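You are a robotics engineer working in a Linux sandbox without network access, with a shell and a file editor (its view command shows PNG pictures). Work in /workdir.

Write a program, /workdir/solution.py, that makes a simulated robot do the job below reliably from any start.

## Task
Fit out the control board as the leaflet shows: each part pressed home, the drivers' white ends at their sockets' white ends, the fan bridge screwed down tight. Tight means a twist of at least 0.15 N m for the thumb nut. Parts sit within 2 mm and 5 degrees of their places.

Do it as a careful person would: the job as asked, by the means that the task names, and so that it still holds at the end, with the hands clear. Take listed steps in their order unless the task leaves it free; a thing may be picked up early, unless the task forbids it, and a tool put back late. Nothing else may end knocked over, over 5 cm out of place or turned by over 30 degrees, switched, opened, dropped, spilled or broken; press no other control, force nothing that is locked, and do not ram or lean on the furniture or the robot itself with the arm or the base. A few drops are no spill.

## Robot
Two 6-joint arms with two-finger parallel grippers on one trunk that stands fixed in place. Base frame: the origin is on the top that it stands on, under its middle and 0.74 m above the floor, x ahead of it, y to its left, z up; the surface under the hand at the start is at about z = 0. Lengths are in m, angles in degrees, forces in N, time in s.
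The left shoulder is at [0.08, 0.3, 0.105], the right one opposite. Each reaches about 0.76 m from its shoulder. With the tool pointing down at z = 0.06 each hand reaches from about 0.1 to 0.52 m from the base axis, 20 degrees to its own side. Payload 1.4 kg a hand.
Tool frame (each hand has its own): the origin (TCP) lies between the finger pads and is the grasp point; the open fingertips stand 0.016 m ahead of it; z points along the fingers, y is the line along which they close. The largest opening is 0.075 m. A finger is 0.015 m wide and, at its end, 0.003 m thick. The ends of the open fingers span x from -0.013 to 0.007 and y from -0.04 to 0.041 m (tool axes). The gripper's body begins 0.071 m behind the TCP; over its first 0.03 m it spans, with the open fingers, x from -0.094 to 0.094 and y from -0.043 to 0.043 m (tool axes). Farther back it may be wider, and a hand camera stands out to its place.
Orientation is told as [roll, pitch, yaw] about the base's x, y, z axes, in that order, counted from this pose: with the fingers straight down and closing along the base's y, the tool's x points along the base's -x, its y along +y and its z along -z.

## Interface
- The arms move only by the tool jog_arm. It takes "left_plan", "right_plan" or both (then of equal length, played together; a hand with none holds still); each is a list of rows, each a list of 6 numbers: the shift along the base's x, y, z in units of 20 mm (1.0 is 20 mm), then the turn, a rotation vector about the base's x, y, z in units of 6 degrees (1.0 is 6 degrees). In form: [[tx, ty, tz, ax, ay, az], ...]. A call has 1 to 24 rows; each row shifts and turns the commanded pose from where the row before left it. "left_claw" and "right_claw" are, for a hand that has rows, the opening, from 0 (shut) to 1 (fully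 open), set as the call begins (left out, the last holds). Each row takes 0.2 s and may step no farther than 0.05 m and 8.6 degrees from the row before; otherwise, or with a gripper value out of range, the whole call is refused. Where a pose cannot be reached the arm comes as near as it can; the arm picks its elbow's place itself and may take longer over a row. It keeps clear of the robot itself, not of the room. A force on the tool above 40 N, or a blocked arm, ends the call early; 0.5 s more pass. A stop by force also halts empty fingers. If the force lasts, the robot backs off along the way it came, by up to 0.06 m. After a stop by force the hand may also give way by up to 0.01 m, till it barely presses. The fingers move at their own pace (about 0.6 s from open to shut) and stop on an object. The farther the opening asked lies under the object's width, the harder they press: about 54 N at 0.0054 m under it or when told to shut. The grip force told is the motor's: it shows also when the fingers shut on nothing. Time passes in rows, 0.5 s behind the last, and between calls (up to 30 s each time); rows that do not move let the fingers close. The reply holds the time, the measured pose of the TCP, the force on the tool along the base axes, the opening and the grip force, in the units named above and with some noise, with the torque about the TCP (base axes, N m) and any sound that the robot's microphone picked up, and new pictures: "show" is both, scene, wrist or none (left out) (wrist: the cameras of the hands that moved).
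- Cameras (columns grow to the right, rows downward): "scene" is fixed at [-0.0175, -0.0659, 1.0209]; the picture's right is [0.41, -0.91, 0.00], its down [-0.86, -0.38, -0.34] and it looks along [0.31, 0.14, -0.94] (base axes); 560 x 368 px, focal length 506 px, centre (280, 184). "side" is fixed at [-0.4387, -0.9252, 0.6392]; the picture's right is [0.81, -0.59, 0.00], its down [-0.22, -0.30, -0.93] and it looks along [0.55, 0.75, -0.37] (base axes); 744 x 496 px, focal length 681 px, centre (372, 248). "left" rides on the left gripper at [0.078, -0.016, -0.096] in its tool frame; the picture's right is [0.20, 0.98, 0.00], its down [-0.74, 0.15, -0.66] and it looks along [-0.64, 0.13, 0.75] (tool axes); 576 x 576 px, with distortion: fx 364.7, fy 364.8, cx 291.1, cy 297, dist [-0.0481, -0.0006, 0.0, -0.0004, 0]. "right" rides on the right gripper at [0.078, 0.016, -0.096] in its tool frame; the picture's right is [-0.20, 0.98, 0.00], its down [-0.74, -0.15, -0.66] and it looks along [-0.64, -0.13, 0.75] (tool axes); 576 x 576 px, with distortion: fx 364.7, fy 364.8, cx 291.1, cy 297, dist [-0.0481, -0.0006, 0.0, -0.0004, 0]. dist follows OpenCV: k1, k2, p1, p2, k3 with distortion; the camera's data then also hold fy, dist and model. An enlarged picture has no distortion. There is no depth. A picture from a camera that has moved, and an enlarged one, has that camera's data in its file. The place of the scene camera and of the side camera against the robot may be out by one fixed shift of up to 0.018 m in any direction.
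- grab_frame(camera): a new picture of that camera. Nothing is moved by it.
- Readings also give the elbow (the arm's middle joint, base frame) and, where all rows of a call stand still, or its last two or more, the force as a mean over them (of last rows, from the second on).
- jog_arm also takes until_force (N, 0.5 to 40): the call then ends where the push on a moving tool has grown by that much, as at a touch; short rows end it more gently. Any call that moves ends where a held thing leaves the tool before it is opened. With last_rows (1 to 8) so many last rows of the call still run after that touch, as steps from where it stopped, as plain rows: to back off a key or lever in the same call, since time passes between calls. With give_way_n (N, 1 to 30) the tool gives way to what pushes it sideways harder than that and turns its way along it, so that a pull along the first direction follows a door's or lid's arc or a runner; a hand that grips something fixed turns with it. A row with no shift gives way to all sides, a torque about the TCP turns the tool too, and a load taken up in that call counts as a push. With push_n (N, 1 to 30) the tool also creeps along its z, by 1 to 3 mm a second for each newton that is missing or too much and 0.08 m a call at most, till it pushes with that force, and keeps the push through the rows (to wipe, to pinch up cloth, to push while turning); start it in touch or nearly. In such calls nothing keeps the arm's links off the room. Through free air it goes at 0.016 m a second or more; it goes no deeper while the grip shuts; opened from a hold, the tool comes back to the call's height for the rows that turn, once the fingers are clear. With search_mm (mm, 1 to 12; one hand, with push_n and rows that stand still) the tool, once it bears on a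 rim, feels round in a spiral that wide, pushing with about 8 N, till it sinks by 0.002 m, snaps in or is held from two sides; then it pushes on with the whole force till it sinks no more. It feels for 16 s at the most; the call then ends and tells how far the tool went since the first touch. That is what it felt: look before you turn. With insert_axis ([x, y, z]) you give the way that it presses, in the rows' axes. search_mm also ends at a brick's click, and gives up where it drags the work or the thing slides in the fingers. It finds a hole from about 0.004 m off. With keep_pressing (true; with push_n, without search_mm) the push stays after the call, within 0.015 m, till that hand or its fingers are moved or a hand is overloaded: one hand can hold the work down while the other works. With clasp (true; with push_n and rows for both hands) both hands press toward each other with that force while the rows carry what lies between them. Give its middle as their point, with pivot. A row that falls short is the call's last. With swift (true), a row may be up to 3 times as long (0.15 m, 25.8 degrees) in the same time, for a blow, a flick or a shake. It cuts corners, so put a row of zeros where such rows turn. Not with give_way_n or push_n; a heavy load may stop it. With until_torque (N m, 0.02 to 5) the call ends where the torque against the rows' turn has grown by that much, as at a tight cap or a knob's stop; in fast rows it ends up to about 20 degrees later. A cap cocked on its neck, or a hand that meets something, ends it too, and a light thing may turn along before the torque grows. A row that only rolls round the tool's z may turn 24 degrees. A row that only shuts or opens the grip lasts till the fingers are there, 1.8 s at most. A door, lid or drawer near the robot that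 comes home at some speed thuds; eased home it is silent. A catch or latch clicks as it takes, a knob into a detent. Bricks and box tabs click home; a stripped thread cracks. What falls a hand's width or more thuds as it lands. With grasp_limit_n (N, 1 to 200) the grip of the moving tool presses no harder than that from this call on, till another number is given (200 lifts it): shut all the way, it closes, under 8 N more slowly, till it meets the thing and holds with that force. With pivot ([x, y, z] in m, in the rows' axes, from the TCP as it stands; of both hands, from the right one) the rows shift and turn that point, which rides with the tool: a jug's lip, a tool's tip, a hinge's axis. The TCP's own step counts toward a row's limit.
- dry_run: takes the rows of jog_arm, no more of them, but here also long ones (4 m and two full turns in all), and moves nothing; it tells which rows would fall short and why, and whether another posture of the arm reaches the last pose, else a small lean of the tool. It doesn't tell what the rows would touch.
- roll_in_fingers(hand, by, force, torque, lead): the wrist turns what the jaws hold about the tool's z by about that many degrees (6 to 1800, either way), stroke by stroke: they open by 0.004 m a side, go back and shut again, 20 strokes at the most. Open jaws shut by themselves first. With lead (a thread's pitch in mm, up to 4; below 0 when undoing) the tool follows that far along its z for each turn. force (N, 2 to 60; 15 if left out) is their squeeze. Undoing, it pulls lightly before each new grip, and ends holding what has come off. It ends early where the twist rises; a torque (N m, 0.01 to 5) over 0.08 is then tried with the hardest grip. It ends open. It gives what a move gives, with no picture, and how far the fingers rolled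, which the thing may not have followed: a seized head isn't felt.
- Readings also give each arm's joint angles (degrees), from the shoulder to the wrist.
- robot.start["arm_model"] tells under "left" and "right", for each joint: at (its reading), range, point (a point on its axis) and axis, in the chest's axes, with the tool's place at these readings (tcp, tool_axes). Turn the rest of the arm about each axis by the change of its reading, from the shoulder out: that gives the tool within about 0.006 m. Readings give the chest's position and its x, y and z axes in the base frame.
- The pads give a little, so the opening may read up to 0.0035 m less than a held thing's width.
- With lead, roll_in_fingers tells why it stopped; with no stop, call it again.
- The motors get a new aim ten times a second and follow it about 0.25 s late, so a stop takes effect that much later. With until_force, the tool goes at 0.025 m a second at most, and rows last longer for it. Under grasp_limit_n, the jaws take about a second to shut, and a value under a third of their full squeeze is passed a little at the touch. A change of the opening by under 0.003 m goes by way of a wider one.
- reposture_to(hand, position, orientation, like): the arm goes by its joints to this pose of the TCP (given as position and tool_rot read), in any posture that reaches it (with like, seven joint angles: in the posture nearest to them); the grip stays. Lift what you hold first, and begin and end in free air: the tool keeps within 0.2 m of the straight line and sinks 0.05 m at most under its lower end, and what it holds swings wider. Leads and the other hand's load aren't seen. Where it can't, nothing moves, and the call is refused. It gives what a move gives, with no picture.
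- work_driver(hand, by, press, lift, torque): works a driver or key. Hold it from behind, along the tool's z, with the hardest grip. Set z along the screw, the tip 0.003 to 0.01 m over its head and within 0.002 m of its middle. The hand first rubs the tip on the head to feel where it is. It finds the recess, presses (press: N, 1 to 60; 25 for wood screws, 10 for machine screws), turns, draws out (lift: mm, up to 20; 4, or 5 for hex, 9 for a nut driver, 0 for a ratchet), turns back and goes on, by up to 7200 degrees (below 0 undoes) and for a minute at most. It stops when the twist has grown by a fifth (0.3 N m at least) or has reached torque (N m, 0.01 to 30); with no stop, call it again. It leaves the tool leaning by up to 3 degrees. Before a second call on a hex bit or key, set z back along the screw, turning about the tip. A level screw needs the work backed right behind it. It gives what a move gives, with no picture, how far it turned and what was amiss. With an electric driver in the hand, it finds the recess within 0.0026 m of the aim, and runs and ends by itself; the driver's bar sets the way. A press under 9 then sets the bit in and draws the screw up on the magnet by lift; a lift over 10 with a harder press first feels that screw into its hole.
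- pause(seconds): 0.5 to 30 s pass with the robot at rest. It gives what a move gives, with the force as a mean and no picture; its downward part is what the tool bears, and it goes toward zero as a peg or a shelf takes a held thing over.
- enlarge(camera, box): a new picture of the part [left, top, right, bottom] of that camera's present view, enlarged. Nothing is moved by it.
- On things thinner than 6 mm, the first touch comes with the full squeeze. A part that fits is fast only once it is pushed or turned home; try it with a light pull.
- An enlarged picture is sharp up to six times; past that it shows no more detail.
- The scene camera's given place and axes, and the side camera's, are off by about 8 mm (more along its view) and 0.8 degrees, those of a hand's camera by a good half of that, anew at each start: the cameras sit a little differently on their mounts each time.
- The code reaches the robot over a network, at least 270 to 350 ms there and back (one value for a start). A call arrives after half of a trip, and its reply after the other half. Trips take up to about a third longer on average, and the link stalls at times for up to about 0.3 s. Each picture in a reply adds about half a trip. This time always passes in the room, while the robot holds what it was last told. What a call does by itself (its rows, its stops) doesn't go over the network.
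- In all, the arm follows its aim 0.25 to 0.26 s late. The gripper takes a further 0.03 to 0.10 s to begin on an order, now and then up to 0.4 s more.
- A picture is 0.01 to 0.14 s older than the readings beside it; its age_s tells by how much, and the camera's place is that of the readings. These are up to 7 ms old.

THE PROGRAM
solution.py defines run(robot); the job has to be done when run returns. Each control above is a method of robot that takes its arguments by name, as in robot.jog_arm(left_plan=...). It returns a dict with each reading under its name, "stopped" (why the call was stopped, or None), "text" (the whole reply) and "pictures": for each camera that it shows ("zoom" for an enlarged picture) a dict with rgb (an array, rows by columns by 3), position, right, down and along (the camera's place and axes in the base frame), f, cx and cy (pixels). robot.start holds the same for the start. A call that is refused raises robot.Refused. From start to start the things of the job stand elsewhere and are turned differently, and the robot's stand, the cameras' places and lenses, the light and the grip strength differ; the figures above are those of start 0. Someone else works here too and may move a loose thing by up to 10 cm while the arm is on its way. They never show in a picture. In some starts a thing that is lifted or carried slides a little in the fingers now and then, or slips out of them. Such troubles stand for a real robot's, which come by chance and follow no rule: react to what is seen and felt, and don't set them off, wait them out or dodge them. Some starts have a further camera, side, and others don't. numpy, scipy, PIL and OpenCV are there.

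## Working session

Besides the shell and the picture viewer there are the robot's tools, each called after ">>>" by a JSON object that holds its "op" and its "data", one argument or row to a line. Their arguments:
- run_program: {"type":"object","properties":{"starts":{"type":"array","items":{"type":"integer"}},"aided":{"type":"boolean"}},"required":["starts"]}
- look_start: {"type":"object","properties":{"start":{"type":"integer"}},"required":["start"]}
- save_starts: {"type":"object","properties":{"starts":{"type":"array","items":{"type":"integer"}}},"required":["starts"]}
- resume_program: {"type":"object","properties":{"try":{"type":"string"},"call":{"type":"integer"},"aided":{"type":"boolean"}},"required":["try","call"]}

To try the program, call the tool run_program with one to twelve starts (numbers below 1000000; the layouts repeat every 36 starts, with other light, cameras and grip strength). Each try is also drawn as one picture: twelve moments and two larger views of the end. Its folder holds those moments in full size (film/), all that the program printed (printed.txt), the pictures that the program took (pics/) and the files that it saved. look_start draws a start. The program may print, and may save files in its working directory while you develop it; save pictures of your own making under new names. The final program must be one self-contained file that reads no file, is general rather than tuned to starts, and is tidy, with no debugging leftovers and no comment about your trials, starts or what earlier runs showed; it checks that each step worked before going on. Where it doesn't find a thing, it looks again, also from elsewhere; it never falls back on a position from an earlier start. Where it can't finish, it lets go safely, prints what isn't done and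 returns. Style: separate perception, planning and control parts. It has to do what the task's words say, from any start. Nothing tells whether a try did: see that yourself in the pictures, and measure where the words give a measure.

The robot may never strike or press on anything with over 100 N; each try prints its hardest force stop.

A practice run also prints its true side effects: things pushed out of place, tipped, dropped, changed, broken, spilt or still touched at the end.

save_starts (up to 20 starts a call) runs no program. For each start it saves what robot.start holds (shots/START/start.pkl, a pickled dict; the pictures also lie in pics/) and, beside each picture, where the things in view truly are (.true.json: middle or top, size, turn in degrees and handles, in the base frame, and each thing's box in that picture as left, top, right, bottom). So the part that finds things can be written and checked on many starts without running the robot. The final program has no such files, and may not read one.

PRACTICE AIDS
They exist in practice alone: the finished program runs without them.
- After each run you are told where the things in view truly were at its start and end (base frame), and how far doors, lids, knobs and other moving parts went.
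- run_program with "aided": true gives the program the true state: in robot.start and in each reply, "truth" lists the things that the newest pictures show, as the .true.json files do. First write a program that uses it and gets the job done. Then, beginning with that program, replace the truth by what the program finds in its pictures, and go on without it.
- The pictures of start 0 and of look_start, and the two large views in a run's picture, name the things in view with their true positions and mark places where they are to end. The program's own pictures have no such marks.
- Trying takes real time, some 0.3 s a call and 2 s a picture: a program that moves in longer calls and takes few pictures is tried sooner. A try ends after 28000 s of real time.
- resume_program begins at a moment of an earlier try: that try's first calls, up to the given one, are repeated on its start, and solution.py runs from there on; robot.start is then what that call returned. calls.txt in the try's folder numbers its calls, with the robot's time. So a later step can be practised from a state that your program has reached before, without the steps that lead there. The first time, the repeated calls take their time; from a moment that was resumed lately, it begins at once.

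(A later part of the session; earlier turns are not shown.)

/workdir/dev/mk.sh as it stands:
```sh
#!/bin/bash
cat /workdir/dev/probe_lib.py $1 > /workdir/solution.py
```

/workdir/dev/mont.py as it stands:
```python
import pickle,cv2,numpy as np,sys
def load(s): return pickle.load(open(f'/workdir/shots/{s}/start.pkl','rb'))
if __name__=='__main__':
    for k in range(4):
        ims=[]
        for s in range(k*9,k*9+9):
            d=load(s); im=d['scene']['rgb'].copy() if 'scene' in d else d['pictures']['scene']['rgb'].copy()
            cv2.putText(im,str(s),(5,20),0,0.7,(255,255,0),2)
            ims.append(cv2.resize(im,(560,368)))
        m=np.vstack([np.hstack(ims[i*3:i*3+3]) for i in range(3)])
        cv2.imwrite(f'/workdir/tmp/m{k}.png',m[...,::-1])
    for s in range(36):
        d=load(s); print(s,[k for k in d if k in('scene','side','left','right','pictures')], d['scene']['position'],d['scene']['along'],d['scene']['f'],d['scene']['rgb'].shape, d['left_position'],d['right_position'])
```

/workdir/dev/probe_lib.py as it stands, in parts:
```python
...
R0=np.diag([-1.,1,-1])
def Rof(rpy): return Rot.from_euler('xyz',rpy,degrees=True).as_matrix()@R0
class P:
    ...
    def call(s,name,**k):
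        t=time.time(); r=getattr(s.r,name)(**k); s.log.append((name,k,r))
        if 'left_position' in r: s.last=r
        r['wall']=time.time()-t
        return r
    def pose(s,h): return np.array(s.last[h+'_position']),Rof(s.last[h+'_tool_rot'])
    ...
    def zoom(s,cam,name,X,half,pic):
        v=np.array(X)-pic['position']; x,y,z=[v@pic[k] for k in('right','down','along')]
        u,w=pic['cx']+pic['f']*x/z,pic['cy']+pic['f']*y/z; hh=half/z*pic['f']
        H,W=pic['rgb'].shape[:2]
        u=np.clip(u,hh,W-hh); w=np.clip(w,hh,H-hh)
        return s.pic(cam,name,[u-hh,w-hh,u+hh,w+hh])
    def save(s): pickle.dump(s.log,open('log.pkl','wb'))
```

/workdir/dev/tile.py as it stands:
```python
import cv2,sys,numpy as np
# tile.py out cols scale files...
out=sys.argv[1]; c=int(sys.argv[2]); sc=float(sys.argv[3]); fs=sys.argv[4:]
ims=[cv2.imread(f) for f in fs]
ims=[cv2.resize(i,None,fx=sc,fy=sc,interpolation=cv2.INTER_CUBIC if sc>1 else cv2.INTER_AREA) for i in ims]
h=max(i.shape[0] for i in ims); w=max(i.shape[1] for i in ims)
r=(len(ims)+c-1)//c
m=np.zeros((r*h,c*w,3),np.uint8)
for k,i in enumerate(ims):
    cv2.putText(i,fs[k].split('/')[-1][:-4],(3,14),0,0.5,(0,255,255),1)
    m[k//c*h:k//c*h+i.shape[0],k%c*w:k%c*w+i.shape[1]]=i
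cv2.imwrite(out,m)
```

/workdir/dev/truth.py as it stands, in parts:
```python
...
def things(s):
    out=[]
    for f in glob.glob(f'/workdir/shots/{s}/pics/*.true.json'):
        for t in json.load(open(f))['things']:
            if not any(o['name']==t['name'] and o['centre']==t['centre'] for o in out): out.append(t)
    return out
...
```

>>> {"op": "run_program", "data": {
  "starts": [0]
}}

```text
start 0: the program ran to its end; ended at 49 s after 48 calls; force stops 0; side effects: none; picture: runs/004_start0/film.png
truly, at the start (base frame, m): fan bridge middle [0.453, 0.127, 0.008], turned 101.0 degrees; stepper driver middle [0.291, 0.238, 0.017], turned 28.0 degrees; stepper driver middle [0.267, 0.121, 0.012], turned -52.0 degrees; stepper driver middle [0.182, 0.246, 0.012], turned 24.0 degrees; stepper driver middle [0.338, 0.126, 0.012], turned -175.0 degrees; terminal plug middle [0.501, -0.259, 0.012], turned 7.0 degrees; terminal plug middle [0.445, -0.151, 0.012], turned -171.0 degrees; blade fuse middle [0.474, -0.299, 0.002], turned -112.0 degrees; blade fuse middle [0.459, -0.068, 0.002], turned 24.0 degrees; plug-in relay middle [0.376, -0.153, 0.017], turned -44.0 degrees; thumb nut middle [0.123, -0.168, 0.011], turned 16.0 degrees; thumb nut middle [0.465, -0.009, 0.011], turned 38.0 degrees; parts stand middle [0.29, -0.23, 0.008], turned -90.0 degrees; antistatic pad middle [0.286, 0.222, 0.003], turned -87.0 degrees; magnifying glass middle [0.57, 0.33, 0.009], turned 176.0 degrees; turntable platter middle [0.408, 0.465, 0.018], turned 20.0 degrees
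truly, at the end (base frame, m): fan bridge middle [0.453, 0.127, 0.008], turned 101.0 degrees; stepper driver middle [0.291, 0.238, 0.017], turned 28.0 degrees; stepper driver middle [0.267, 0.121, 0.012], turned -52.0 degrees; stepper driver middle [0.182, 0.246, 0.012], turned 24.0 degrees; stepper driver middle [0.338, 0.126, 0.012], turned -175.0 degrees; terminal plug middle [0.501, -0.259, 0.012], turned 7.0 degrees; terminal plug middle [0.445, -0.151, 0.012], turned -171.0 degrees; blade fuse middle [0.474, -0.299, 0.002], turned -112.0 degrees; blade fuse middle [0.459, -0.068, 0.002], turned 24.0 degrees; plug-in relay middle [0.376, -0.153, 0.017], turned -44.0 degrees; thumb nut middle [0.123, -0.168, 0.011], turned 16.0 degrees; thumb nut middle [0.465, -0.009, 0.011], turned 38.0 degrees; antistatic pad middle [0.286, 0.222, 0.003], turned -87.0 degrees; magnifying glass middle [0.57, 0.33, 0.009], turned 176.0 degrees; turntable platter middle [0.408, 0.465, 0.018], turned 20.0 degrees; planet gear middle [0.258, 0.401, 0.007], turned -24.0 degrees
 None wall 0.6
-1 t 29.5 p [ 0.3296 -0.0282  0.1001] err [-0.4  1.8  0.1] [ 0.2  0.3 -0.1] F [2.5, 2.4, 1.2] gap 0.0751 None wall 0.8
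+2 t 30.5 p [ 0.3294 -0.0283  0.1002] err [-0.6  1.7 -0.8] [ 0.1  0.3 -0.1] F [2.6, 1.0, 1.3] gap 0.0751 None wall 0.6
+2 t 31.7 p [ 0.3293 -0.0287  0.1003] err [-0.7  1.3 -1.7] [ 0.1  0.4 -0.1] F [2.9, 2.2, 1.1] gap 0.0751 None wall 0.7
+2 t 32.7 p [ 0.3287 -0.0287  0.1002] err [-1.3  1.3 -2.8] [ 0.   0.5 -0.1] F [-1.6, -0.3, -1.7] gap 0.0751 None wall 1.3
+2 t 33.8 p [ 0.3278 -0.0289  0.1012] err [-2.2  1.1 -2.8] [-0.1  0.6  0. ] F [-0.2, -1.0, -2.4] gap 0.0751 None wall 0.6
+2 t 34.9 p [ 0.3282 -0.0299  0.1016] err [-1.8  0.1 -3.4] [-0.1  0.7 -0.1] F [-1.5, -1.0, -2.3] gap 0.0751 None wall 0.7
+2 t 35.9 p [ 0.3282 -0.0298  0.1023] err [-1.8  0.2 -3.7] [-0.1  0.7 -0.1] F [-4.5, -3.2, -3.8] gap 0.0751 None wall 0.6
-2 t 36.9 p [ 0.3283 -0.0296  0.1025] err [-1.7  0.4 -2.5] [-0.1  0.6 -0.1] F [-0.7, -0.5, -1.4] gap 0.0751 None wall 0.7
-2 t 38.0 p [ 0.3285 -0.0296  0.1025] err [-1.5  0.4 -1.5] [-0.1  0.6 -0.1] F [0.2, 0.9, -0.1] gap 0.0751 None wall 1.2
-2 t 39.1 p [ 0.3287 -0.0295  0.1024] err [-1.3  0.5 -0.6] [ 0.   0.5 -0.1] F [0.5, 0.8, -0.4] gap 0.0751 None wall 0.8
-2 t 40.2 p [ 0.3288 -0.0291  0.1021] err [-1.2  0.9  0.1] [ 0.   0.5 -0.1] F [2.6, 2.8, 1.4] gap 0.0751 None wall 0.7
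-2 t 41.2 p [ 0.329 -0.029  0.102] err [-1.  1.  1.] [ 0.   0.4 -0.1] F [1.6, 1.8, 2.5] gap 0.0751 None wall 0.7
-2 t 42.2 p [ 0.3286 -0.0296  0.1   ] err [-1.4  0.4  0. ] [-0.1  0.6 -0.1] F [3.6, 2.9, 1.3] gap 0.0751 None wall 0.6
 t 44.2 p [ 0.3292 -0.0303  0.0991] err [-0.8 -0.3 -0.9] [-0.2  0.5 -0.1] F [1.7, 1.6, 0.7] gap 0.0144 None wall 1.1
 t 46.0 p [ 0.329  -0.0303  0.0991] err [-1.  -0.3 -0.9] [-0.3  0.5 -0.1] F [2.1, 2.2, 0.9] gap 0.0 None wall 1.0
start 0; jog_arm 1.62; jog_arm 0.88; grab_frame 1.52; jog_arm 0.7; jog_arm 0.96; jog_arm 0.71; jog_arm 0.77; jog_arm 0.67; jog_arm 0.76; jog_arm 1.03; jog_arm 0.65; jog_arm 0.67; jog_arm 0.78; jog_arm 0.57; jog_arm 1.09; jog_arm 0.67; jog_arm 0.8; jog_arm 0.84; jog_arm 0.76; jog_arm 1.08; jog_arm 0.67; jog_arm 0.8; jog_arm 0.76; jog_arm 0.73; jog_arm 1.51; jog_arm 0.65; jog_arm 0.81; jog_arm 0.61; jog_arm 0.68; jog_arm 1.34; jog_arm 0.64; jog_arm 0.66; jog_arm 0.62; jog_arm 0.73; jog_arm 1.15; jog_arm 0.83; jog_arm 0.75; jog_arm 0.72; jog_arm 0.57; grab_frame 1.64; jog_arm 1.13; grab_frame 1.37; jog_arm 0.99; grab_frame 1.23; enlarge 1.17; grab_frame 0.77; grab_frame 1.13; enlarge 1.18;
```

```bash
cd /workdir; d=$(ls -d runs/* | tail -1); echo $d; head -c 7000 $d/printed.txt; python3 dev/tile.py tmp/a.png 3 1 $d/a{0,2,3,4}.png $d/s{1,2}.png
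```

```text
runs/004_start0
/workdir/runs/004_start0 2 True
above t 2.8 p [ 0.3294 -0.0316  0.102 ] err [-0.6 -1.6  2. ] [ 0.9  0.1 -0. ] F [-5.6, -5.0, -3.0] gap 0.0751 None wall 1.6
clock: 2.8
left_position: [0.3975, 0.2955, 0.1203]
left_tool_rot: [-0.3, 0.2, 0.1]
left_contact_force: [0.3, 0.3, 0.6]
left_torque: [-0.02, -0.02, 0.0]
left_finger_gap: 0.0751
left_grasp_force: 0.1
left_joint angles: [0.6, 24.8, 0.0, 75.5, 80.0, 89.7, 0.6]
left_elbow: [0.1912, 0.2989, 0.345]
right_position: [0.3294, -0.0316, 0.102]
right_tool_rot: [0.9, 0.1, 0.0]
right_contact_force: [-5.6, -5.0, -3.0]
right_torque: [0.1, 0.03, 0.05]
right_finger_gap: 0.0751
right_grasp_force: 0.1
right_joint angles: [40.3, 31.7, 0.0, 69.3, 78.6, 89.2, 40.3]
right_elbow: [0.1811, -0.197, 0.33]
right joints allow a turn about the tool's z of: [70.0, -160.0]
chest position: [-0.0001, -0.0, 0.1052]
chest axes: [[1.0, 0.0, 0.0], [0.0, 1.0, 0.0], [0.0, 0.0, 1.0]]
still t 4.0 p [ 0.3293 -0.0311  0.1021] err [-0.7 -1.1  2.1] [ 1.   0.1 -0. ] F [-4.3, -4.4, -2.2] gap 0.0751 None wall 0.9
+0 t 5.6 p [ 0.3296 -0.0308  0.1022] err [-1.4 -0.8  2.2] [ 0.9  0.1 -0. ] F [-4.2, -3.3, -1.0] gap 0.0751 None wall 0.7
+0 t 6.6 p [ 0.33   -0.0304  0.1024] err [-2.  -0.4  2.4] [0.9 0.1 0.1] F [-7.8, -7.1, -2.9] gap 0.0751 None wall 1.0
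+0 t 7.7 p [ 0.332  -0.0302  0.1025] err [-1.  -0.2  2.5] [ 0.9  0.1 -0.1] F [-4.5, -3.8, -2.8] gap 0.0751 None wall 0.7
+0 t 8.7 p [ 0.333  -0.0299  0.1017] err [-1.   0.1  1.7] [ 0.9  0.1 -0.1] F [-4.7, -3.4, -2.2] gap 0.0751 None wall 0.8
+0 t 9.7 p [ 0.3331 -0.0299  0.1017] err [-1.9  0.1  1.7] [ 0.9  0.1 -0.1] F [-4.1, -3.8, -2.3] gap 0.0751 None wall 0.7
+0 t 10.8 p [ 0.334  -0.0297  0.1016] err [-2.   0.3  1.6] [ 0.9  0.1 -0.2] F [-5.2, -4.1, -2.5] gap 0.0751 None wall 0.8
-0 t 11.8 p [ 0.334  -0.0295  0.1017] err [-1.   0.5  1.7] [ 0.9  0.1 -0.2] F [-5.1, -3.6, -1.8] gap 0.0751 None wall 1.0
-0 t 12.8 p [ 0.3337 -0.0289  0.1016] err [-0.3  1.1  1.6] [ 0.9  0.1 -0.1] F [-4.0, -2.9, -1.7] gap 0.0751 None wall 0.6
-0 t 13.9 p [ 0.334  -0.0289  0.1017] err [1.  1.1 1.7] [ 1.   0.1 -0.1] F [0.7, 0.4, 0.5] gap 0.0751 None wall 0.7
-0 t 14.9 p [ 0.3336 -0.0293  0.1014] err [1.6 0.7 1.4] [ 0.6 -0.1  0. ] F [2.2, 1.4, 1.4] gap 0.0751 None wall 0.8
-0 t 15.9 p [ 0.3333 -0.0291  0.1014] err [2.3 0.9 1.4] [ 0.5 -0.1  0. ] F [2.1, -0.2, -0.3] gap 0.0751 None wall 0.6
-0 t 17.0 p [ 0.332  -0.0296  0.0999] err [ 2.   0.4 -0.1] [0.4 0.1 0.1] F [4.7, 3.5, 2.6] gap 0.0751 None wall 1.1
+1 t 18.0 p [ 0.3315 -0.0295  0.0997] err [ 1.5 -0.5 -0.3] [0.3 0.2 0.1] F [-0.7, -2.2, -0.4] gap 0.0751 None wall 0.7
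+1 t 19.1 p [ 0.3315 -0.0294  0.0997] err [ 1.5 -1.4 -0.3] [0.3 0.2 0.1] F [-0.5, -1.1, -0.6] gap 0.0751 None wall 0.8
+1 t 20.1 p [ 0.3304 -0.0289  0.1006] err [ 0.4 -1.9  0.6] [0.2 0.3 0.1] F [-3.7, -3.9, -1.1] gap 0.0751 None wall 0.8
+1 t 21.1 p [ 0.3298 -0.0281  0.1005] err [-0.2 -2.1  0.5] [0.3 0.2 0.1] F [-3.4, -3.5, -2.9] gap 0.0751 None wall 0.8
+1 t 22.2 p [ 0.3293 -0.027   0.1005] err [-0.7 -2.   0.5] [0.3 0.2 0.1] F [-6.3, -5.0, -2.5] gap 0.0751 None wall 1.1
+1 t 23.2 p [ 0.329  -0.0264  0.101 ] err [-1.  -2.4  1. ] [0.3 0.1 0.1] F [-4.3, -4.3, -2.0] gap 0.0751 None wall 0.7
-1 t 24.3 p [ 0.3292 -0.0263  0.1012] err [-0.8 -1.3  1.2] [0.4 0.1 0.1] F [-0.7, -1.2, -0.3] gap 0.0751 None wall 0.8
-1 t 25.3 p [ 0.3294 -0.0266  0.1012] err [-0.6 -0.6  1.2] [0.4 0.1 0.1] F [-1.3, -1.7, -0.2] gap 0.0751 None wall 0.8
-1 t 26.4 p [ 0.3294 -0.0266  0.1011] err [-0.6  0.4  1.1] [0.4 0.1 0.1] F [-1.3, -1.1, -1.2] gap 0.0751 None wall 0.7
-1 t 27.4 p [ 0.3299 -0.0265  0.1013] err [-0.1  1.5  1.3] [ 0.4  0.1 -0. ] F [0.8, 0.6, 0.7] gap 0.0751 None wall 1.5
-1 t 28.5 p [ 0.3305 -0.0273  0.1014] err [0.5 1.7 1.4] [ 0.4  0.1 -0.1] F [2.0, 2.3, 1.4] gap 0.0751 None wall 0.6
-1 t 29.5 p [ 0.3296 -0.0282  0.1001] err [-0.4  1.8  0.1] [ 0.2  0.3 -0.1] F [2.5, 2.4, 1.2] gap 0.0751 None wall 0.8
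+2 t 30.5 p [ 0.3294 -0.0283  0.1002] err [-0.6  1.7 -0.8] [ 0.1  0.3 -0.1] F [2.6, 1.0, 1.3] gap 0.0751 None wall 0.6
+2 t 31.7 p [ 0.3293 -0.0287  0.1003] err [-0.7  1.3 -1.7] [ 0.1  0.4 -0.1] F [2.9, 2.2, 1.1] gap 0.0751 None wall 0.7
+2 t 32.7 p [ 0.3287 -0.0287  0.1002] err [-1.3  1.3 -2.8] [ 0.   0.5 -0.1] F [-1.6, -0.3, -1.7] gap 0.0751 None wall 1.3
+2 t 33.8 p [ 0.3278 -0.0289  0.1012] err [-2.2  1.1 -2.8] [-0.1  0.6  0. ] F [-0.2, -1.0, -2.4] gap 0.0751 None wall 0.6
+2 t 34.9 p [ 0.3282 -0.0299  0.1016] err [-1.8  0.1 -3.4] [-0.1  0.7 -0.1] F [-1.5, -1.0, -2.3] gap 0.0751 None wall 0.7
+2 t 35.9 p [ 0.3282 -0.0298  0.1023] err [-1.8  0.2 -3.7] [-0.1  0.7 -0.1] F [-4.5, -3.2, -3.8] gap 0.0751 None wall 0.6
-2 t 36.9 p [ 0.3283 -0.0296  0.1025] err [-1.7  0.4 -2.5] [-0.1  0.6 -0.1] F [-0.7, -0.5, -1.4] gap 0.0751 None wall 0.7
-2 t 38.0 p [ 0.3285 -0.0296  0.1025] err [-1.5  0.4 -1.5] [-0.1  0.6 -0.1] F [0.2, 0.9, -0.1] gap 0.0751 None wall 1.2
-2 t 39.1 p [ 0.3287 -0.0295  0.1024] err [-1.3  0.5 -0.6] [ 0.   0.5 -0.1] F [0.5, 0.8, -0.4] gap 0.0751 None wall 0.8
-2 t 40.2 p [ 0.3288 -0.0291  0.1021] err [-1.2  0.9  0.1] [ 0.   0.5 -0.1] F [2.6, 2.8, 1.4] gap 0.0751 None wall 0.7
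-2 t 41.2 p [ 0.329 -0.029  0.102] err [-1.  1.  1.] [ 0.   0.4 -0.1] F [1.6, 1.8, 2.5] gap 0.0751 None wall 0.7
-2 t 42.2 p [ 0.3286 -0.0296  0.1   ] err [-1.4  0.4  0. ] [-0.1  0.6 -0.1] F [3.6, 2.9, 1.3] gap 0.0751 None wall 0.6
 t 44.2 p [ 0.3292 -0.0303  0.0991] err [-0.8 -0.3 -0.9] [-0.2  0.5 -0.1] F [1.7, 1.6, 0.7] gap 0.0144 None wall 1.1
 t 46.0 p [ 0.329  -0.0303  0.0991] err [-1.  -0.3 -0.9] [-0.3  0.5 -0.1] F [2.1, 2.2, 0.9] gap 0.0 None wall 1.0
start 0; jog_arm 1.62; jog_arm 0.88; grab_frame 1.52; jog_arm 0.7; jog_arm 0.96; jog_arm 0.71; jog_arm 0.77; jog_arm 0.67; jog_arm 0.76; jog_arm 1.03; jog_arm 0.65; jog_arm 0.67; jog_arm 0.78; jog_arm 0.57; jog_arm 1.09; jog_arm 0.67; jog_arm 0.8; jog_arm 0.84; jog_arm 0.76; jog_arm 1.08; jog_arm 0.67; jog_arm 0.8; jog_arm 0.76; jog_arm 0.73; jog_arm 1.51; jog_arm 0.65; jog_arm 0.81; jog_arm 0.61; jog_arm 0.68; jog_arm 1.34; jog_arm 0.64; jog_arm 0.66; jog_arm 0.62; jog_arm 0.73; jog_arm 1.15; jog_arm 0.83; jog_arm 0.75; jog_arm 0.72; jog_arm 0.57; grab_frame 1.64; jog_arm 1.13; grab_frame 1.37; jog_arm 0.99; grab_frame 1.23; enlarge 1.17; grab_frame 0.77; grab_frame 1.13; enlarge 1.18; 
```

View /workdir/tmp/a.png

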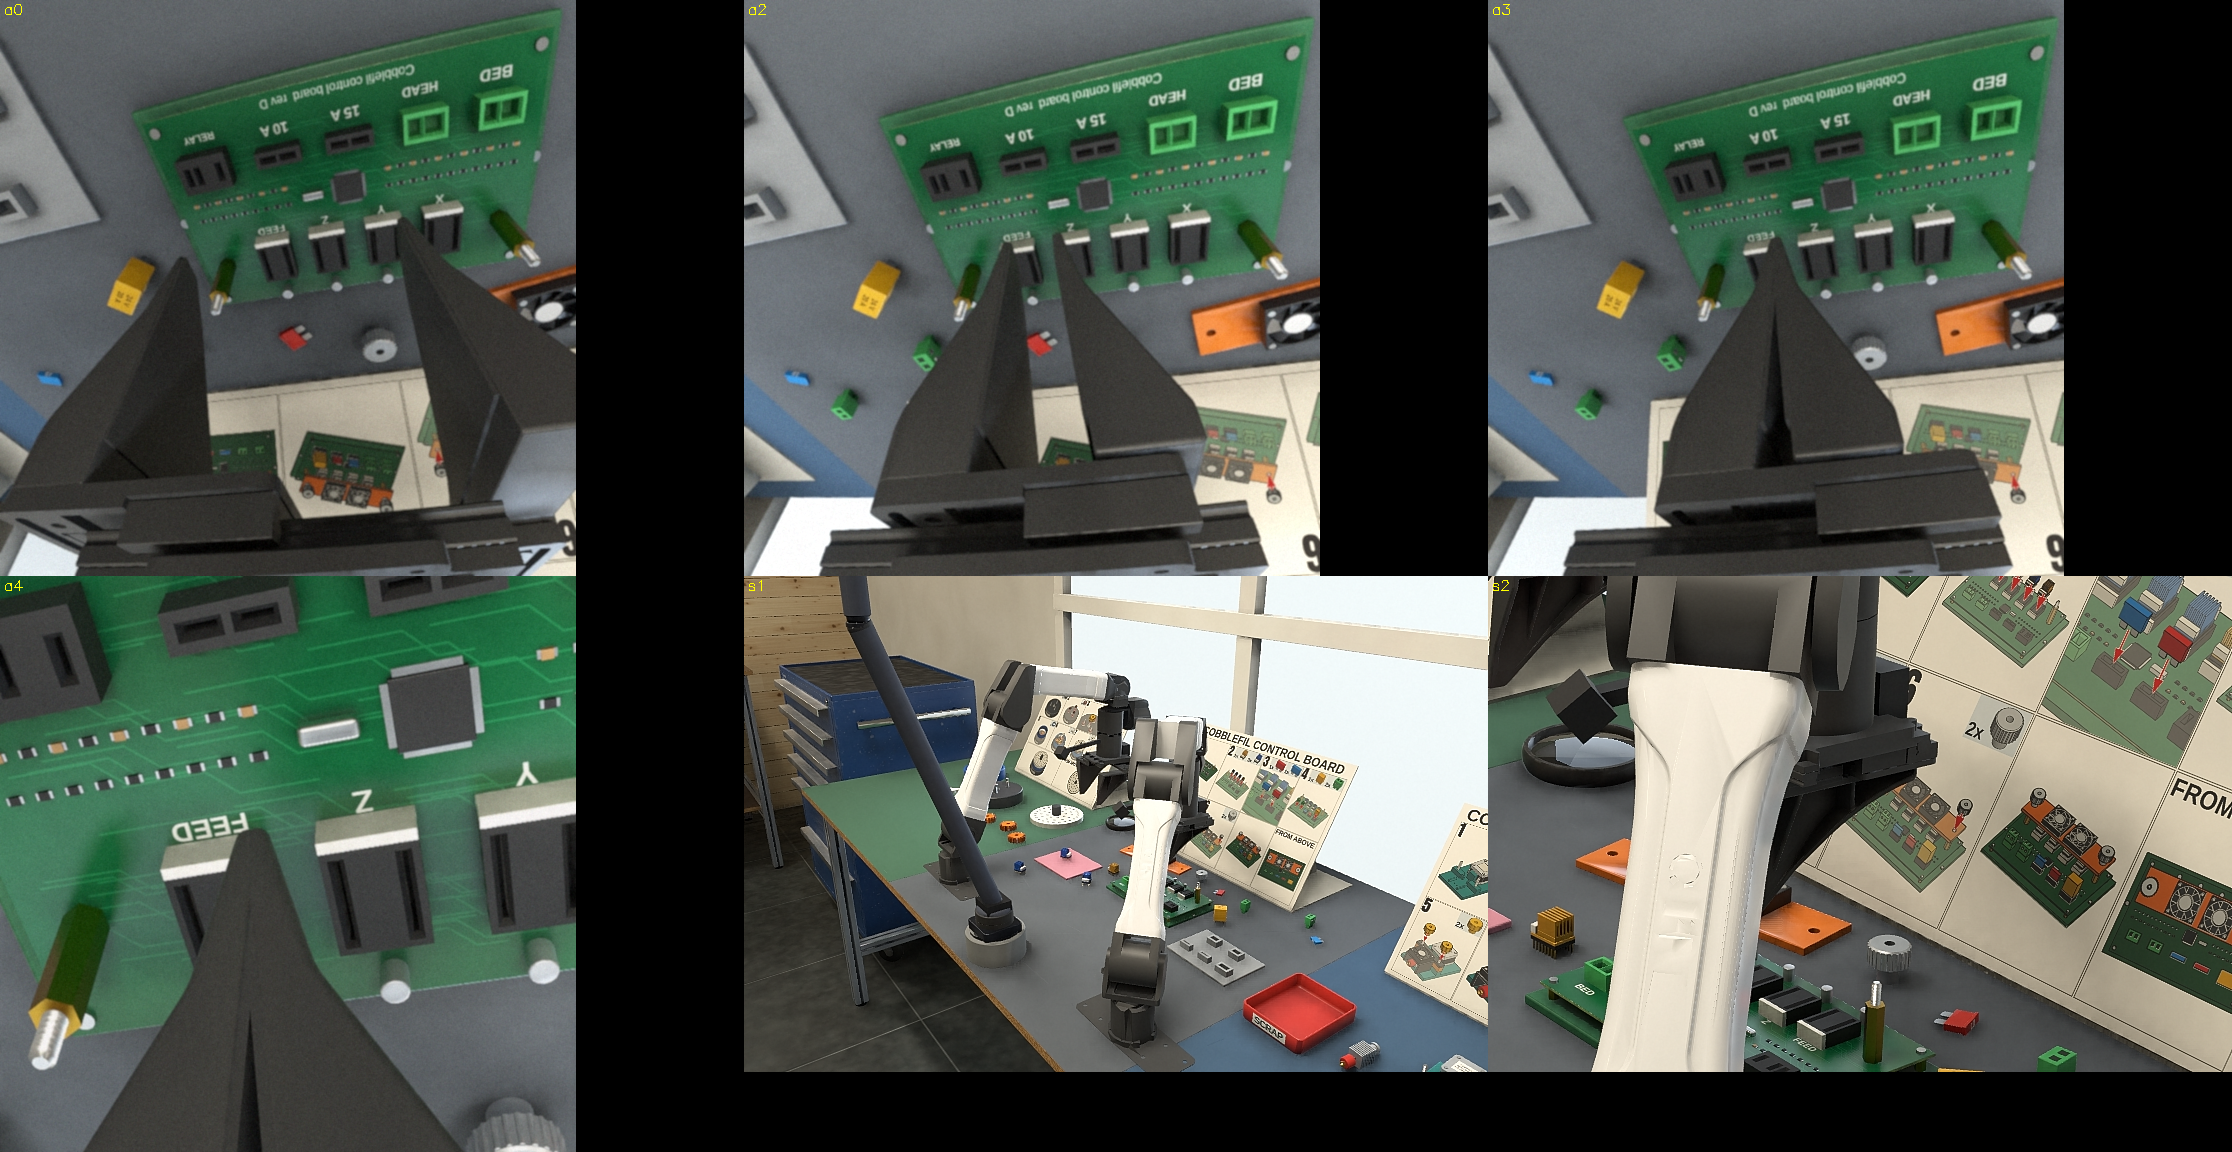

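```bash
cd /workdir
cat >> dev/probe_lib.py <<'E'

class Kin:
    """Closed-form joints of one arm."""
    def __init__(self, model, chest):
        keep=[0,1,3,4,5,6]
        self.at=np.array(model['at'])[keep]; self.range=np.array(model['range'])[keep]
        self.pts=np.array(model['point'])[keep]+chest; ax=np.array(model['axis'])[keep]; self.axes=ax/np.linalg.norm(ax,axis=1)[:,None]
        self.tcp=np.array(model['tcp'])+chest
        self.R=Rot.from_matrix(np.array(model['tool_axes']).T).as_matrix()
        P,A=self.pts,self.axes
        wrist=P[4]+A[4]*((P[5]-P[4])@A[4])
        self.wrist=self.R.T@(wrist-self.tcp)
        self.upper=np.linalg.norm(P[2]-P[1]); self.fore=np.linalg.norm(P[3]-P[2]); self.hand=np.linalg.norm(wrist-P[3])
        self.shoulder=np.linalg.norm((P[1]-P[0])[:2])
        raw=self._angles(self.tcp,self.R)
        side=np.array([-np.sin(raw[0]),np.cos(raw[0]),0])
        self.sign=np.sign([A[0][2],A[1]@side,A[2]@side,A[3]@side,A[4]@np.cross(side,[0,0,1]),A[5]@self.R[:,2]])
        self.zero=self.at-self.sign*np.degrees(raw)
    def _angles(self,p,R):
        w=p+R@self.wrist-[self.pts[0][0],self.pts[0][1],self.pts[1][2]]
        az=np.arctan2(w[1],w[0]); out=np.array([np.cos(az),np.sin(az),0]); side=np.array([-out[1],out[0],0])
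        z=R[:,2]; lean=np.arcsin(np.clip(z@side,-1,1)); dip=np.arctan2(-z[2],z@out)
        if dip<-np.pi/2: dip+=2*np.pi
        r=w@out-self.shoulder-self.hand*np.cos(dip); h=w[2]+self.hand*np.sin(dip)
        c=(r*r+h*h-self.upper**2-self.fore**2)/(2*self.upper*self.fore)
        if abs(c)>1: return None
        el=np.arccos(c); sh=-np.arctan2(h,r)-np.arctan2(self.fore*np.sin(el),self.upper+self.fore*c)
        u=out*np.sin(dip)+np.array([0,0,np.cos(dip)])
        roll=np.arctan2(u@R[:,1],-u@R[:,0])
        return np.array([az,sh,el,dip-sh-el,lean,roll])
    def ik(self,p,R):
        a=self._angles(np.asarray(p,float),R)
        return None if a is None else self.zero+self.sign*np.degrees(a)
    def margin(self,p,R):
        q=self.ik(p,R)
        return -99 if q is None else min((q-self.range[:,0]).min(),(self.range[:,1]-q).min())
    def fk(self,q):
        p,R=self.tcp.copy(),self.R.copy()
        for i in range(5,-1,-1):
            M=Rot.from_rotvec(self.axes[i]*np.radians(q[i]-self.at[i])).as_matrix()
            p=M@(p-self.pts[i])+self.pts[i]; R=M@R
        return p,R
E
python3 - <<'E'
import sys; sys.path.insert(0,'dev')
from probe_lib import *
from mont import load
np.set_printoptions(precision=4,suppress=True,linewidth=160)
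d=load(0)
for h in('left','right'):
    k=Kin(d['arm_model'][h],np.array(d['chest position']))
    print(k.wrist,k.upper,k.fore,k.hand,k.shoulder,k.sign,k.zero)
    rng=np.random.default_rng(0)
    for i in range(3):
        q=k.at+rng.uniform(-40,40,6); p,R=k.fk(q); print(q,k.ik(p,R)-q)
print(k.ik([0.3294,-0.0316,0.102],Rof([.9,.1,0])))
log=pickle.load(open('runs/004_start0/log.pkl','rb'))
print(log[1][2].keys())
for x,y in [(0.32,0.0),(0.38,0.05),(0.47,0.0),(0.54,-0.32),(0.12,-0.16),(0.13,-0.32),(0.1,0.05),(0.25,-0.2)]:
  print(x,y)
  for pitch in(-60,-45,-30,0,30,45,60):
    ok=[yaw for yaw in range(-180,180,15) if k.margin([x,y,0.02],Rof([0,pitch,yaw]))>3]
    print('   ',pitch,ok)
E
```

```text
[-0.044  -0.     -0.1663] 0.26398759440549474 0.2522932618997186 0.07402681436176067 0.020000999975001255 [-1.  1.  1.  1.  1. -1.] [ -0.0103  90.0052  13.7576 -13.762   90.0033  -0.0028]
[ 11.4769   6.3529  38.7279  41.3522 114.7816  33.6504] [ 0.0011 -0.0023  0.0091 -0.0073  0.0045 -0.0048]
[  9.0509  43.1297  78.94   114.8358 114.9883 -39.1509] [-0.0001  0.0003 -0.0042  0.0046 -0.0027 -0.0026]
[ 29.1123 -12.5432  93.8224  54.0824 118.7743   3.9469] [ 0.0017  0.0014 -0.0014  0.0015  0.0035 -0.0008]
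[-0.044   0.0001 -0.1663] 0.2639899240501425 0.25226773475813347 0.07400926699986728 0.020000999975001255 [ 1.  1.  1.  1. -1.  1.] [ -0.0071  90.0055  13.783  -13.7778  90.0005   0.0004]
[ 11.4369   7.1229  36.7979  42.8422 114.6616  33.5604] [ 0.0024  0.      0.0015 -0.0022  0.0084 -0.0081]
[  9.0109  43.8997  77.01   116.3258 114.8683 -39.2409] [-0.0002 -0.0005 -0.0017  0.0035 -0.0048 -0.004 ]
[ 29.0723 -11.7732  91.8924  55.5724 118.6543   3.8569] [ 0.0032  0.0014 -0.0018  0.0035  0.0064 -0.0005]
[40.2648 31.6859 69.2843 78.5348 89.2492 40.2765]
dict_keys(['stopped', 'text', 'clock', 'left_position', 'left_tool_rot', 'left_contact_force', 'left_torque', 'left_finger_gap', 'left_grasp_force', 'left_joint angles', 'left_elbow', 'right_position', 'right_tool_rot', 'right_contact_force', 'right_torque', 'right_finger_gap', 'right_grasp_force', 'right_joint angles', 'right_elbow', "right joints allow a turn about the tool's z of", 'chest position', 'chest axes', 'pictures', 'wall'])
0.32 0.0
    -60 [-30, -15, 0, 15, 30, 45, 60, 75, 90, 105, 120]
    -45 [-45, -30, -15, 0, 15, 30, 45, 60, 75, 90, 105, 120, 135]
    -30 [-45, -30, -15, 0, 15, 30, 45, 60, 75, 90, 105, 120, 135, 150]
    0 [-60, -45, -30, -15, 0, 15, 30, 45, 60, 75, 90, 105, 120, 135, 150, 165]
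    30 [-75, -60, -45, -30, 120, 135, 150, 165]
    45 [-75, -60, -45, 135, 150, 165]
    60 [-75, -60, -45, 150, 165]
0.38 0.05
    -60 [-30, -15, 0, 15, 30, 45, 60, 75, 90, 105, 120]
    -45 [-30, -15, 0, 15, 30, 45, 60, 75, 90, 105, 120, 135]
    -30 [-45, -30, -15, 0, 15, 30, 45, 60, 75, 90, 105, 120, 135]
    0 [-60, -45, -30, -15, 0, 105, 120, 135, 150, 165]
    30 [-75, -60, -45, 135, 150, 165]
    45 [-75, -60, -45, 150, 165]
    60 [-75, -60, 150, 165]
0.47 0.0
    -60 [-30, -15, 0, 15, 30, 45, 60, 75, 90, 105]
    -45 [-45, -30, -15, 0, 15, 30, 45, 60, 75, 90, 105]
    -30 [-45, -30, -15, 0, 15, 30, 45, 60, 75, 90, 105, 120]
    0 [-75, -60, 135, 150]
    30 [-75, -60, 135, 150]
    45 [-75, 135, 150]
    60 [-75, 150]
0.54 -0.32
    -60 [-75, -60, -45, -30, -15, 0, 15, 30, 45, 60, 75]
    -45 [-90, -75, -60, -45, -30, -15, 0, 15, 30, 45, 60, 75]
    -30 [-90, -75, -60, -45, -30, -15, 0, 15, 30, 45, 60, 75, 90]
    0 [-120, -105, -90, -75, -60, 60, 75, 90, 105]
    30 [-120, -105, 90, 105, 120]
    45 [-120, -105, 90, 105, 120]
    60 [-120, -105, 105, 120]
0.12 -0.16
    -60 [15, 30, 45, 90, 105]
    -45 [0, 15, 30, 45, 60, 75, 90, 105, 120, 135]
    -30 [-15, 0, 15, 30, 45, 60, 75, 90, 105, 120, 135, 150]
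    0 [-180, -165, -60, -45, -30, -15, 0, 15, 30, 45, 60, 75, 90, 105, 120, 135, 150, 165]
    30 [-180, -165, -150, -135, -90, -75, -60, -45, -30, -15, 0, 15, 30, 45, 60, 75, 90, 105, 120, 135, 150, 165]
    45 [-180, -165, -150, -75, -60, -45, -30, -15, 0, 15, 30, 45, 60, 75, 90, 105, 120, 135, 150, 165]
    60 [-180, -165, -150, -75, -60, -45, -30, -15, 0, 15, 105, 120, 135, 150, 165]
0.13 -0.32
    -60 []
    -45 []
    -30 [-90, -75, -60, -45, -30, -15, 0, 15, 30, 45, 60]
    0 [-150, -135, -120, -105, -90, -75, -60, -45, -30, -15, 0, 15, 30, 45, 60, 75, 90, 105, 120]
    30 [-165, -150, -135, -120, -105, -90, -75, -60, -45, -30, -15, 0, 15, 30, 45, 60, 75, 90, 105, 120, 135, 150, 165]
    45 [-165, -150, -135, -120, -105, -90, -75, -60, -45, -30, -15, 0, 15, 30, 45, 60, 75, 90, 105, 120, 135, 150, 165]
    60 [-150, -135, -120, -105, -90, -75, -60, -45, -30, -15, 0, 15, 30, 45, 60, 75, 90, 105, 120, 135, 150, 165]
0.1 0.05
    -60 [15, 30, 45, 60, 75, 90, 105, 120, 135, 150, 165]
    -45 [0, 15, 30, 45, 60, 75, 90, 105, 120, 135, 150, 165]
    -30 [-180, -15, 0, 15, 30, 45, 60, 75, 90, 105, 120, 135, 150, 165]
    0 [-180, -165, -30, -15, 0, 15, 30, 45, 60, 75, 90, 105, 120, 135, 150, 165]
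    30 [-180, -165, -150, -45, -30, -15, 0, 15, 30, 150, 165]
    45 [-180, -165, -150, -45, -30, -15, 0, 165]
    60 [-180, -165, -150, -45, -30, -15]
0.25 -0.2
    -60 [-30, -15, 0, 60, 75, 90]
    -45 [-45, -30, -15, 0, 15, 30, 45, 60, 75, 90, 105]
    -30 [-60, -45, -30, -15, 0, 15, 30, 45, 60, 75, 90, 105, 120]
    0 [-90, -75, -60, -45, -30, -15, 0, 15, 30, 45, 60, 75, 90, 105, 120, 135, 150]
    30 [-105, -90, -75, -60, -45, -30, -15, 0, 15, 30, 45, 60, 75, 90, 105, 120, 135, 150, 165]
    45 [-120, -105, -90, -75, -60, -45, -30, -15, 60, 75, 90, 105, 120, 135, 150, 165]
    60 [-105, -90, -75, -60, -45, 105, 120, 135, 150, 165]
```

```bash
cd /workdir; cat >> dev/probe_lib.py <<'E'

def setup(robot):
    s=P(robot); s.kin={h:Kin(robot.start['arm_model'][h],np.array(robot.start['chest position'])) for h in('left','right')}
    return s
def travel(s,h,p,R,zsafe=0.10,**k):
    """dev mover: joint-interpolated path with lifted middle"""
    kin=s.kin[h]; p0,Rc=s.cmd[h]
    way=[(p0,Rc)]
    if np.linalg.norm((np.array(p)-p0)[:2])>0.06 and (p0[2]<zsafe or p[2]<zsafe):
        way+=[(np.r_[p0[:2],max(zsafe,p0[2])],Rc),(np.r_[p[:2],max(zsafe,p[2])],R)]
    way.append((np.array(p,float),R))
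    rows=[]; pc,Rcur=p0,Rc
    for (a,Ra),(b,Rb) in zip(way[:-1],way[1:]):
        qa,qb=kin.ik(a,Ra),kin.ik(b,Rb)
        n=int(max(1,np.ceil(np.linalg.norm(b-a)/0.04)))
        while True:
            seq=[(a+(b-a)*t,kin.fk(qa+(qb-qa)*t)[1] if t<1 else Rb) for t in np.linspace(0,1,n+1)[1:]]
            Rs=[Ra]+[x[1] for x in seq]
            if max(Rot.from_matrix(y@x.T).magnitude() for x,y in zip(Rs[:-1],Rs[1:]))<np.radians(8.3): break
            n+=1
        for pp,RR in seq:
            rows.append(list((pp-pc)/0.02)+list(Rot.from_matrix(RR@Rcur.T).as_rotvec(degrees=True)/6)); pc,Rcur=pp,RR
    rows.append([0.]*6)
    while rows:
        r=s.call('jog_arm',**{h+'_plan':[[float(v) for v in r] for r in rows[:24]]},**k); rows=rows[24:]
        if r['stopped']: print('STOP',r['stopped'])
    s.cmd[h]=(np.array(p,float),R)
    return r
CAM={'left':(np.array([0.078,-0.016,-0.096]),np.array([[0.20,0.98,0],[-0.74,0.15,-0.66],[-0.64,0.13,0.75]])),
     'right':(np.array([0.078,0.016,-0.096]),np.array([[-0.20,0.98,0],[-0.74,-0.15,-0.66],[-0.64,-0.13,0.75]]))}
def wristcam(s,h):
    p,R=s.pose(h); c,A=CAM[h]
    return dict(position=p+R@c,right=R@A[0],down=R@A[1],along=R@A[2],f=364.7,cx=291.1,cy=297.,rgb=np.zeros((576,576)))
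E
cat > dev/p2.py <<'E'
def run(robot):
    t0=time.time()
    s=setup(robot); T=robot.start['truth']
    first=T[0]['centre']
    start0=abs(first[0]-0.453)<1e-3 and abs(first[1]-0.127)<1e-3
    seen=set()
    for i,t in enumerate(T):
        n=t['name']
        if n not in('stepper driver','terminal plug','blade fuse','plug-in relay','thumb nut','fan bridge'): continue
        if start0:
            if (n in seen and n!='blade fuse') or (n=='terminal plug' and t['centre'][0]>.5) or (n=='thumb nut' and t['centre'][0]>.4): continue
        elif t['tilt'] in (0,87): continue
        seen.add(n)
        X=np.array(t['centre']); h='left' if X[1]>0.03 else 'right'
        az=np.degrees(np.arctan2(X[1]-(0.3 if h=='left' else -0.3),X[0]-0.06))
        for j,(yaw,pitch) in enumerate([(-100,0),(-60,-35),(0,-35),(0,25),(0,-10),(60,-35),(100,0)]):
            R=Rof([0,pitch,az+yaw]); p=X-R@np.array([0.01,0,0.07 if n!='fan bridge' else 0.1])
            if s.kin[h].margin(p,R)<2 or (X[0]>.42 and abs(yaw)>70): continue
            travel(s,h,p,R,zsafe=0.08)
            pic=s.zoom(h,f"{n.split()[-1]}{i}_{j}",X,0.032 if n!='fan bridge' else 0.1,wristcam(s,h)); pic['truth']=t
        travel(s,h,[0.33,0.3 if h=='left' else -0.3,0.12],R0) if not start0 and abs(X[1])<0.12 else None
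    if start0:
        travel(s,'left',[0.33,0.3,0.12],R0)
        h='right'
        for j,(X,yaw,pitch) in enumerate([([0.32,-0.06,0.02],0,0),([0.32,-0.06,0.02],60,-35),([0.32,-0.06,0.02],130,0),([0.37,-0.05,0.02],90,-10),([0.37,-0.05,0.02],-30,-10),([0.32,0.0,0.02],0,-30),([0.32,0.05,0.02],30,-10),([0.37,0.05,0.02],100,-20),([0.37,0.05,0.02],0,-30)]):
            R=Rof([0,pitch,yaw]); p=np.array(X)-R@np.array([0.02,0,0.075])
            travel(s,h,p,R,zsafe=0.08)
            s.zoom(h,f'boardw{j}',X,0.09,wristcam(s,h)); s.zoom(h,f'boardn{j}',X,0.04,wristcam(s,h))
    print(t0,time.time()-t0)
    s.save()
E
dev/mk.sh dev/p2.py
```

```text
(no output)
```

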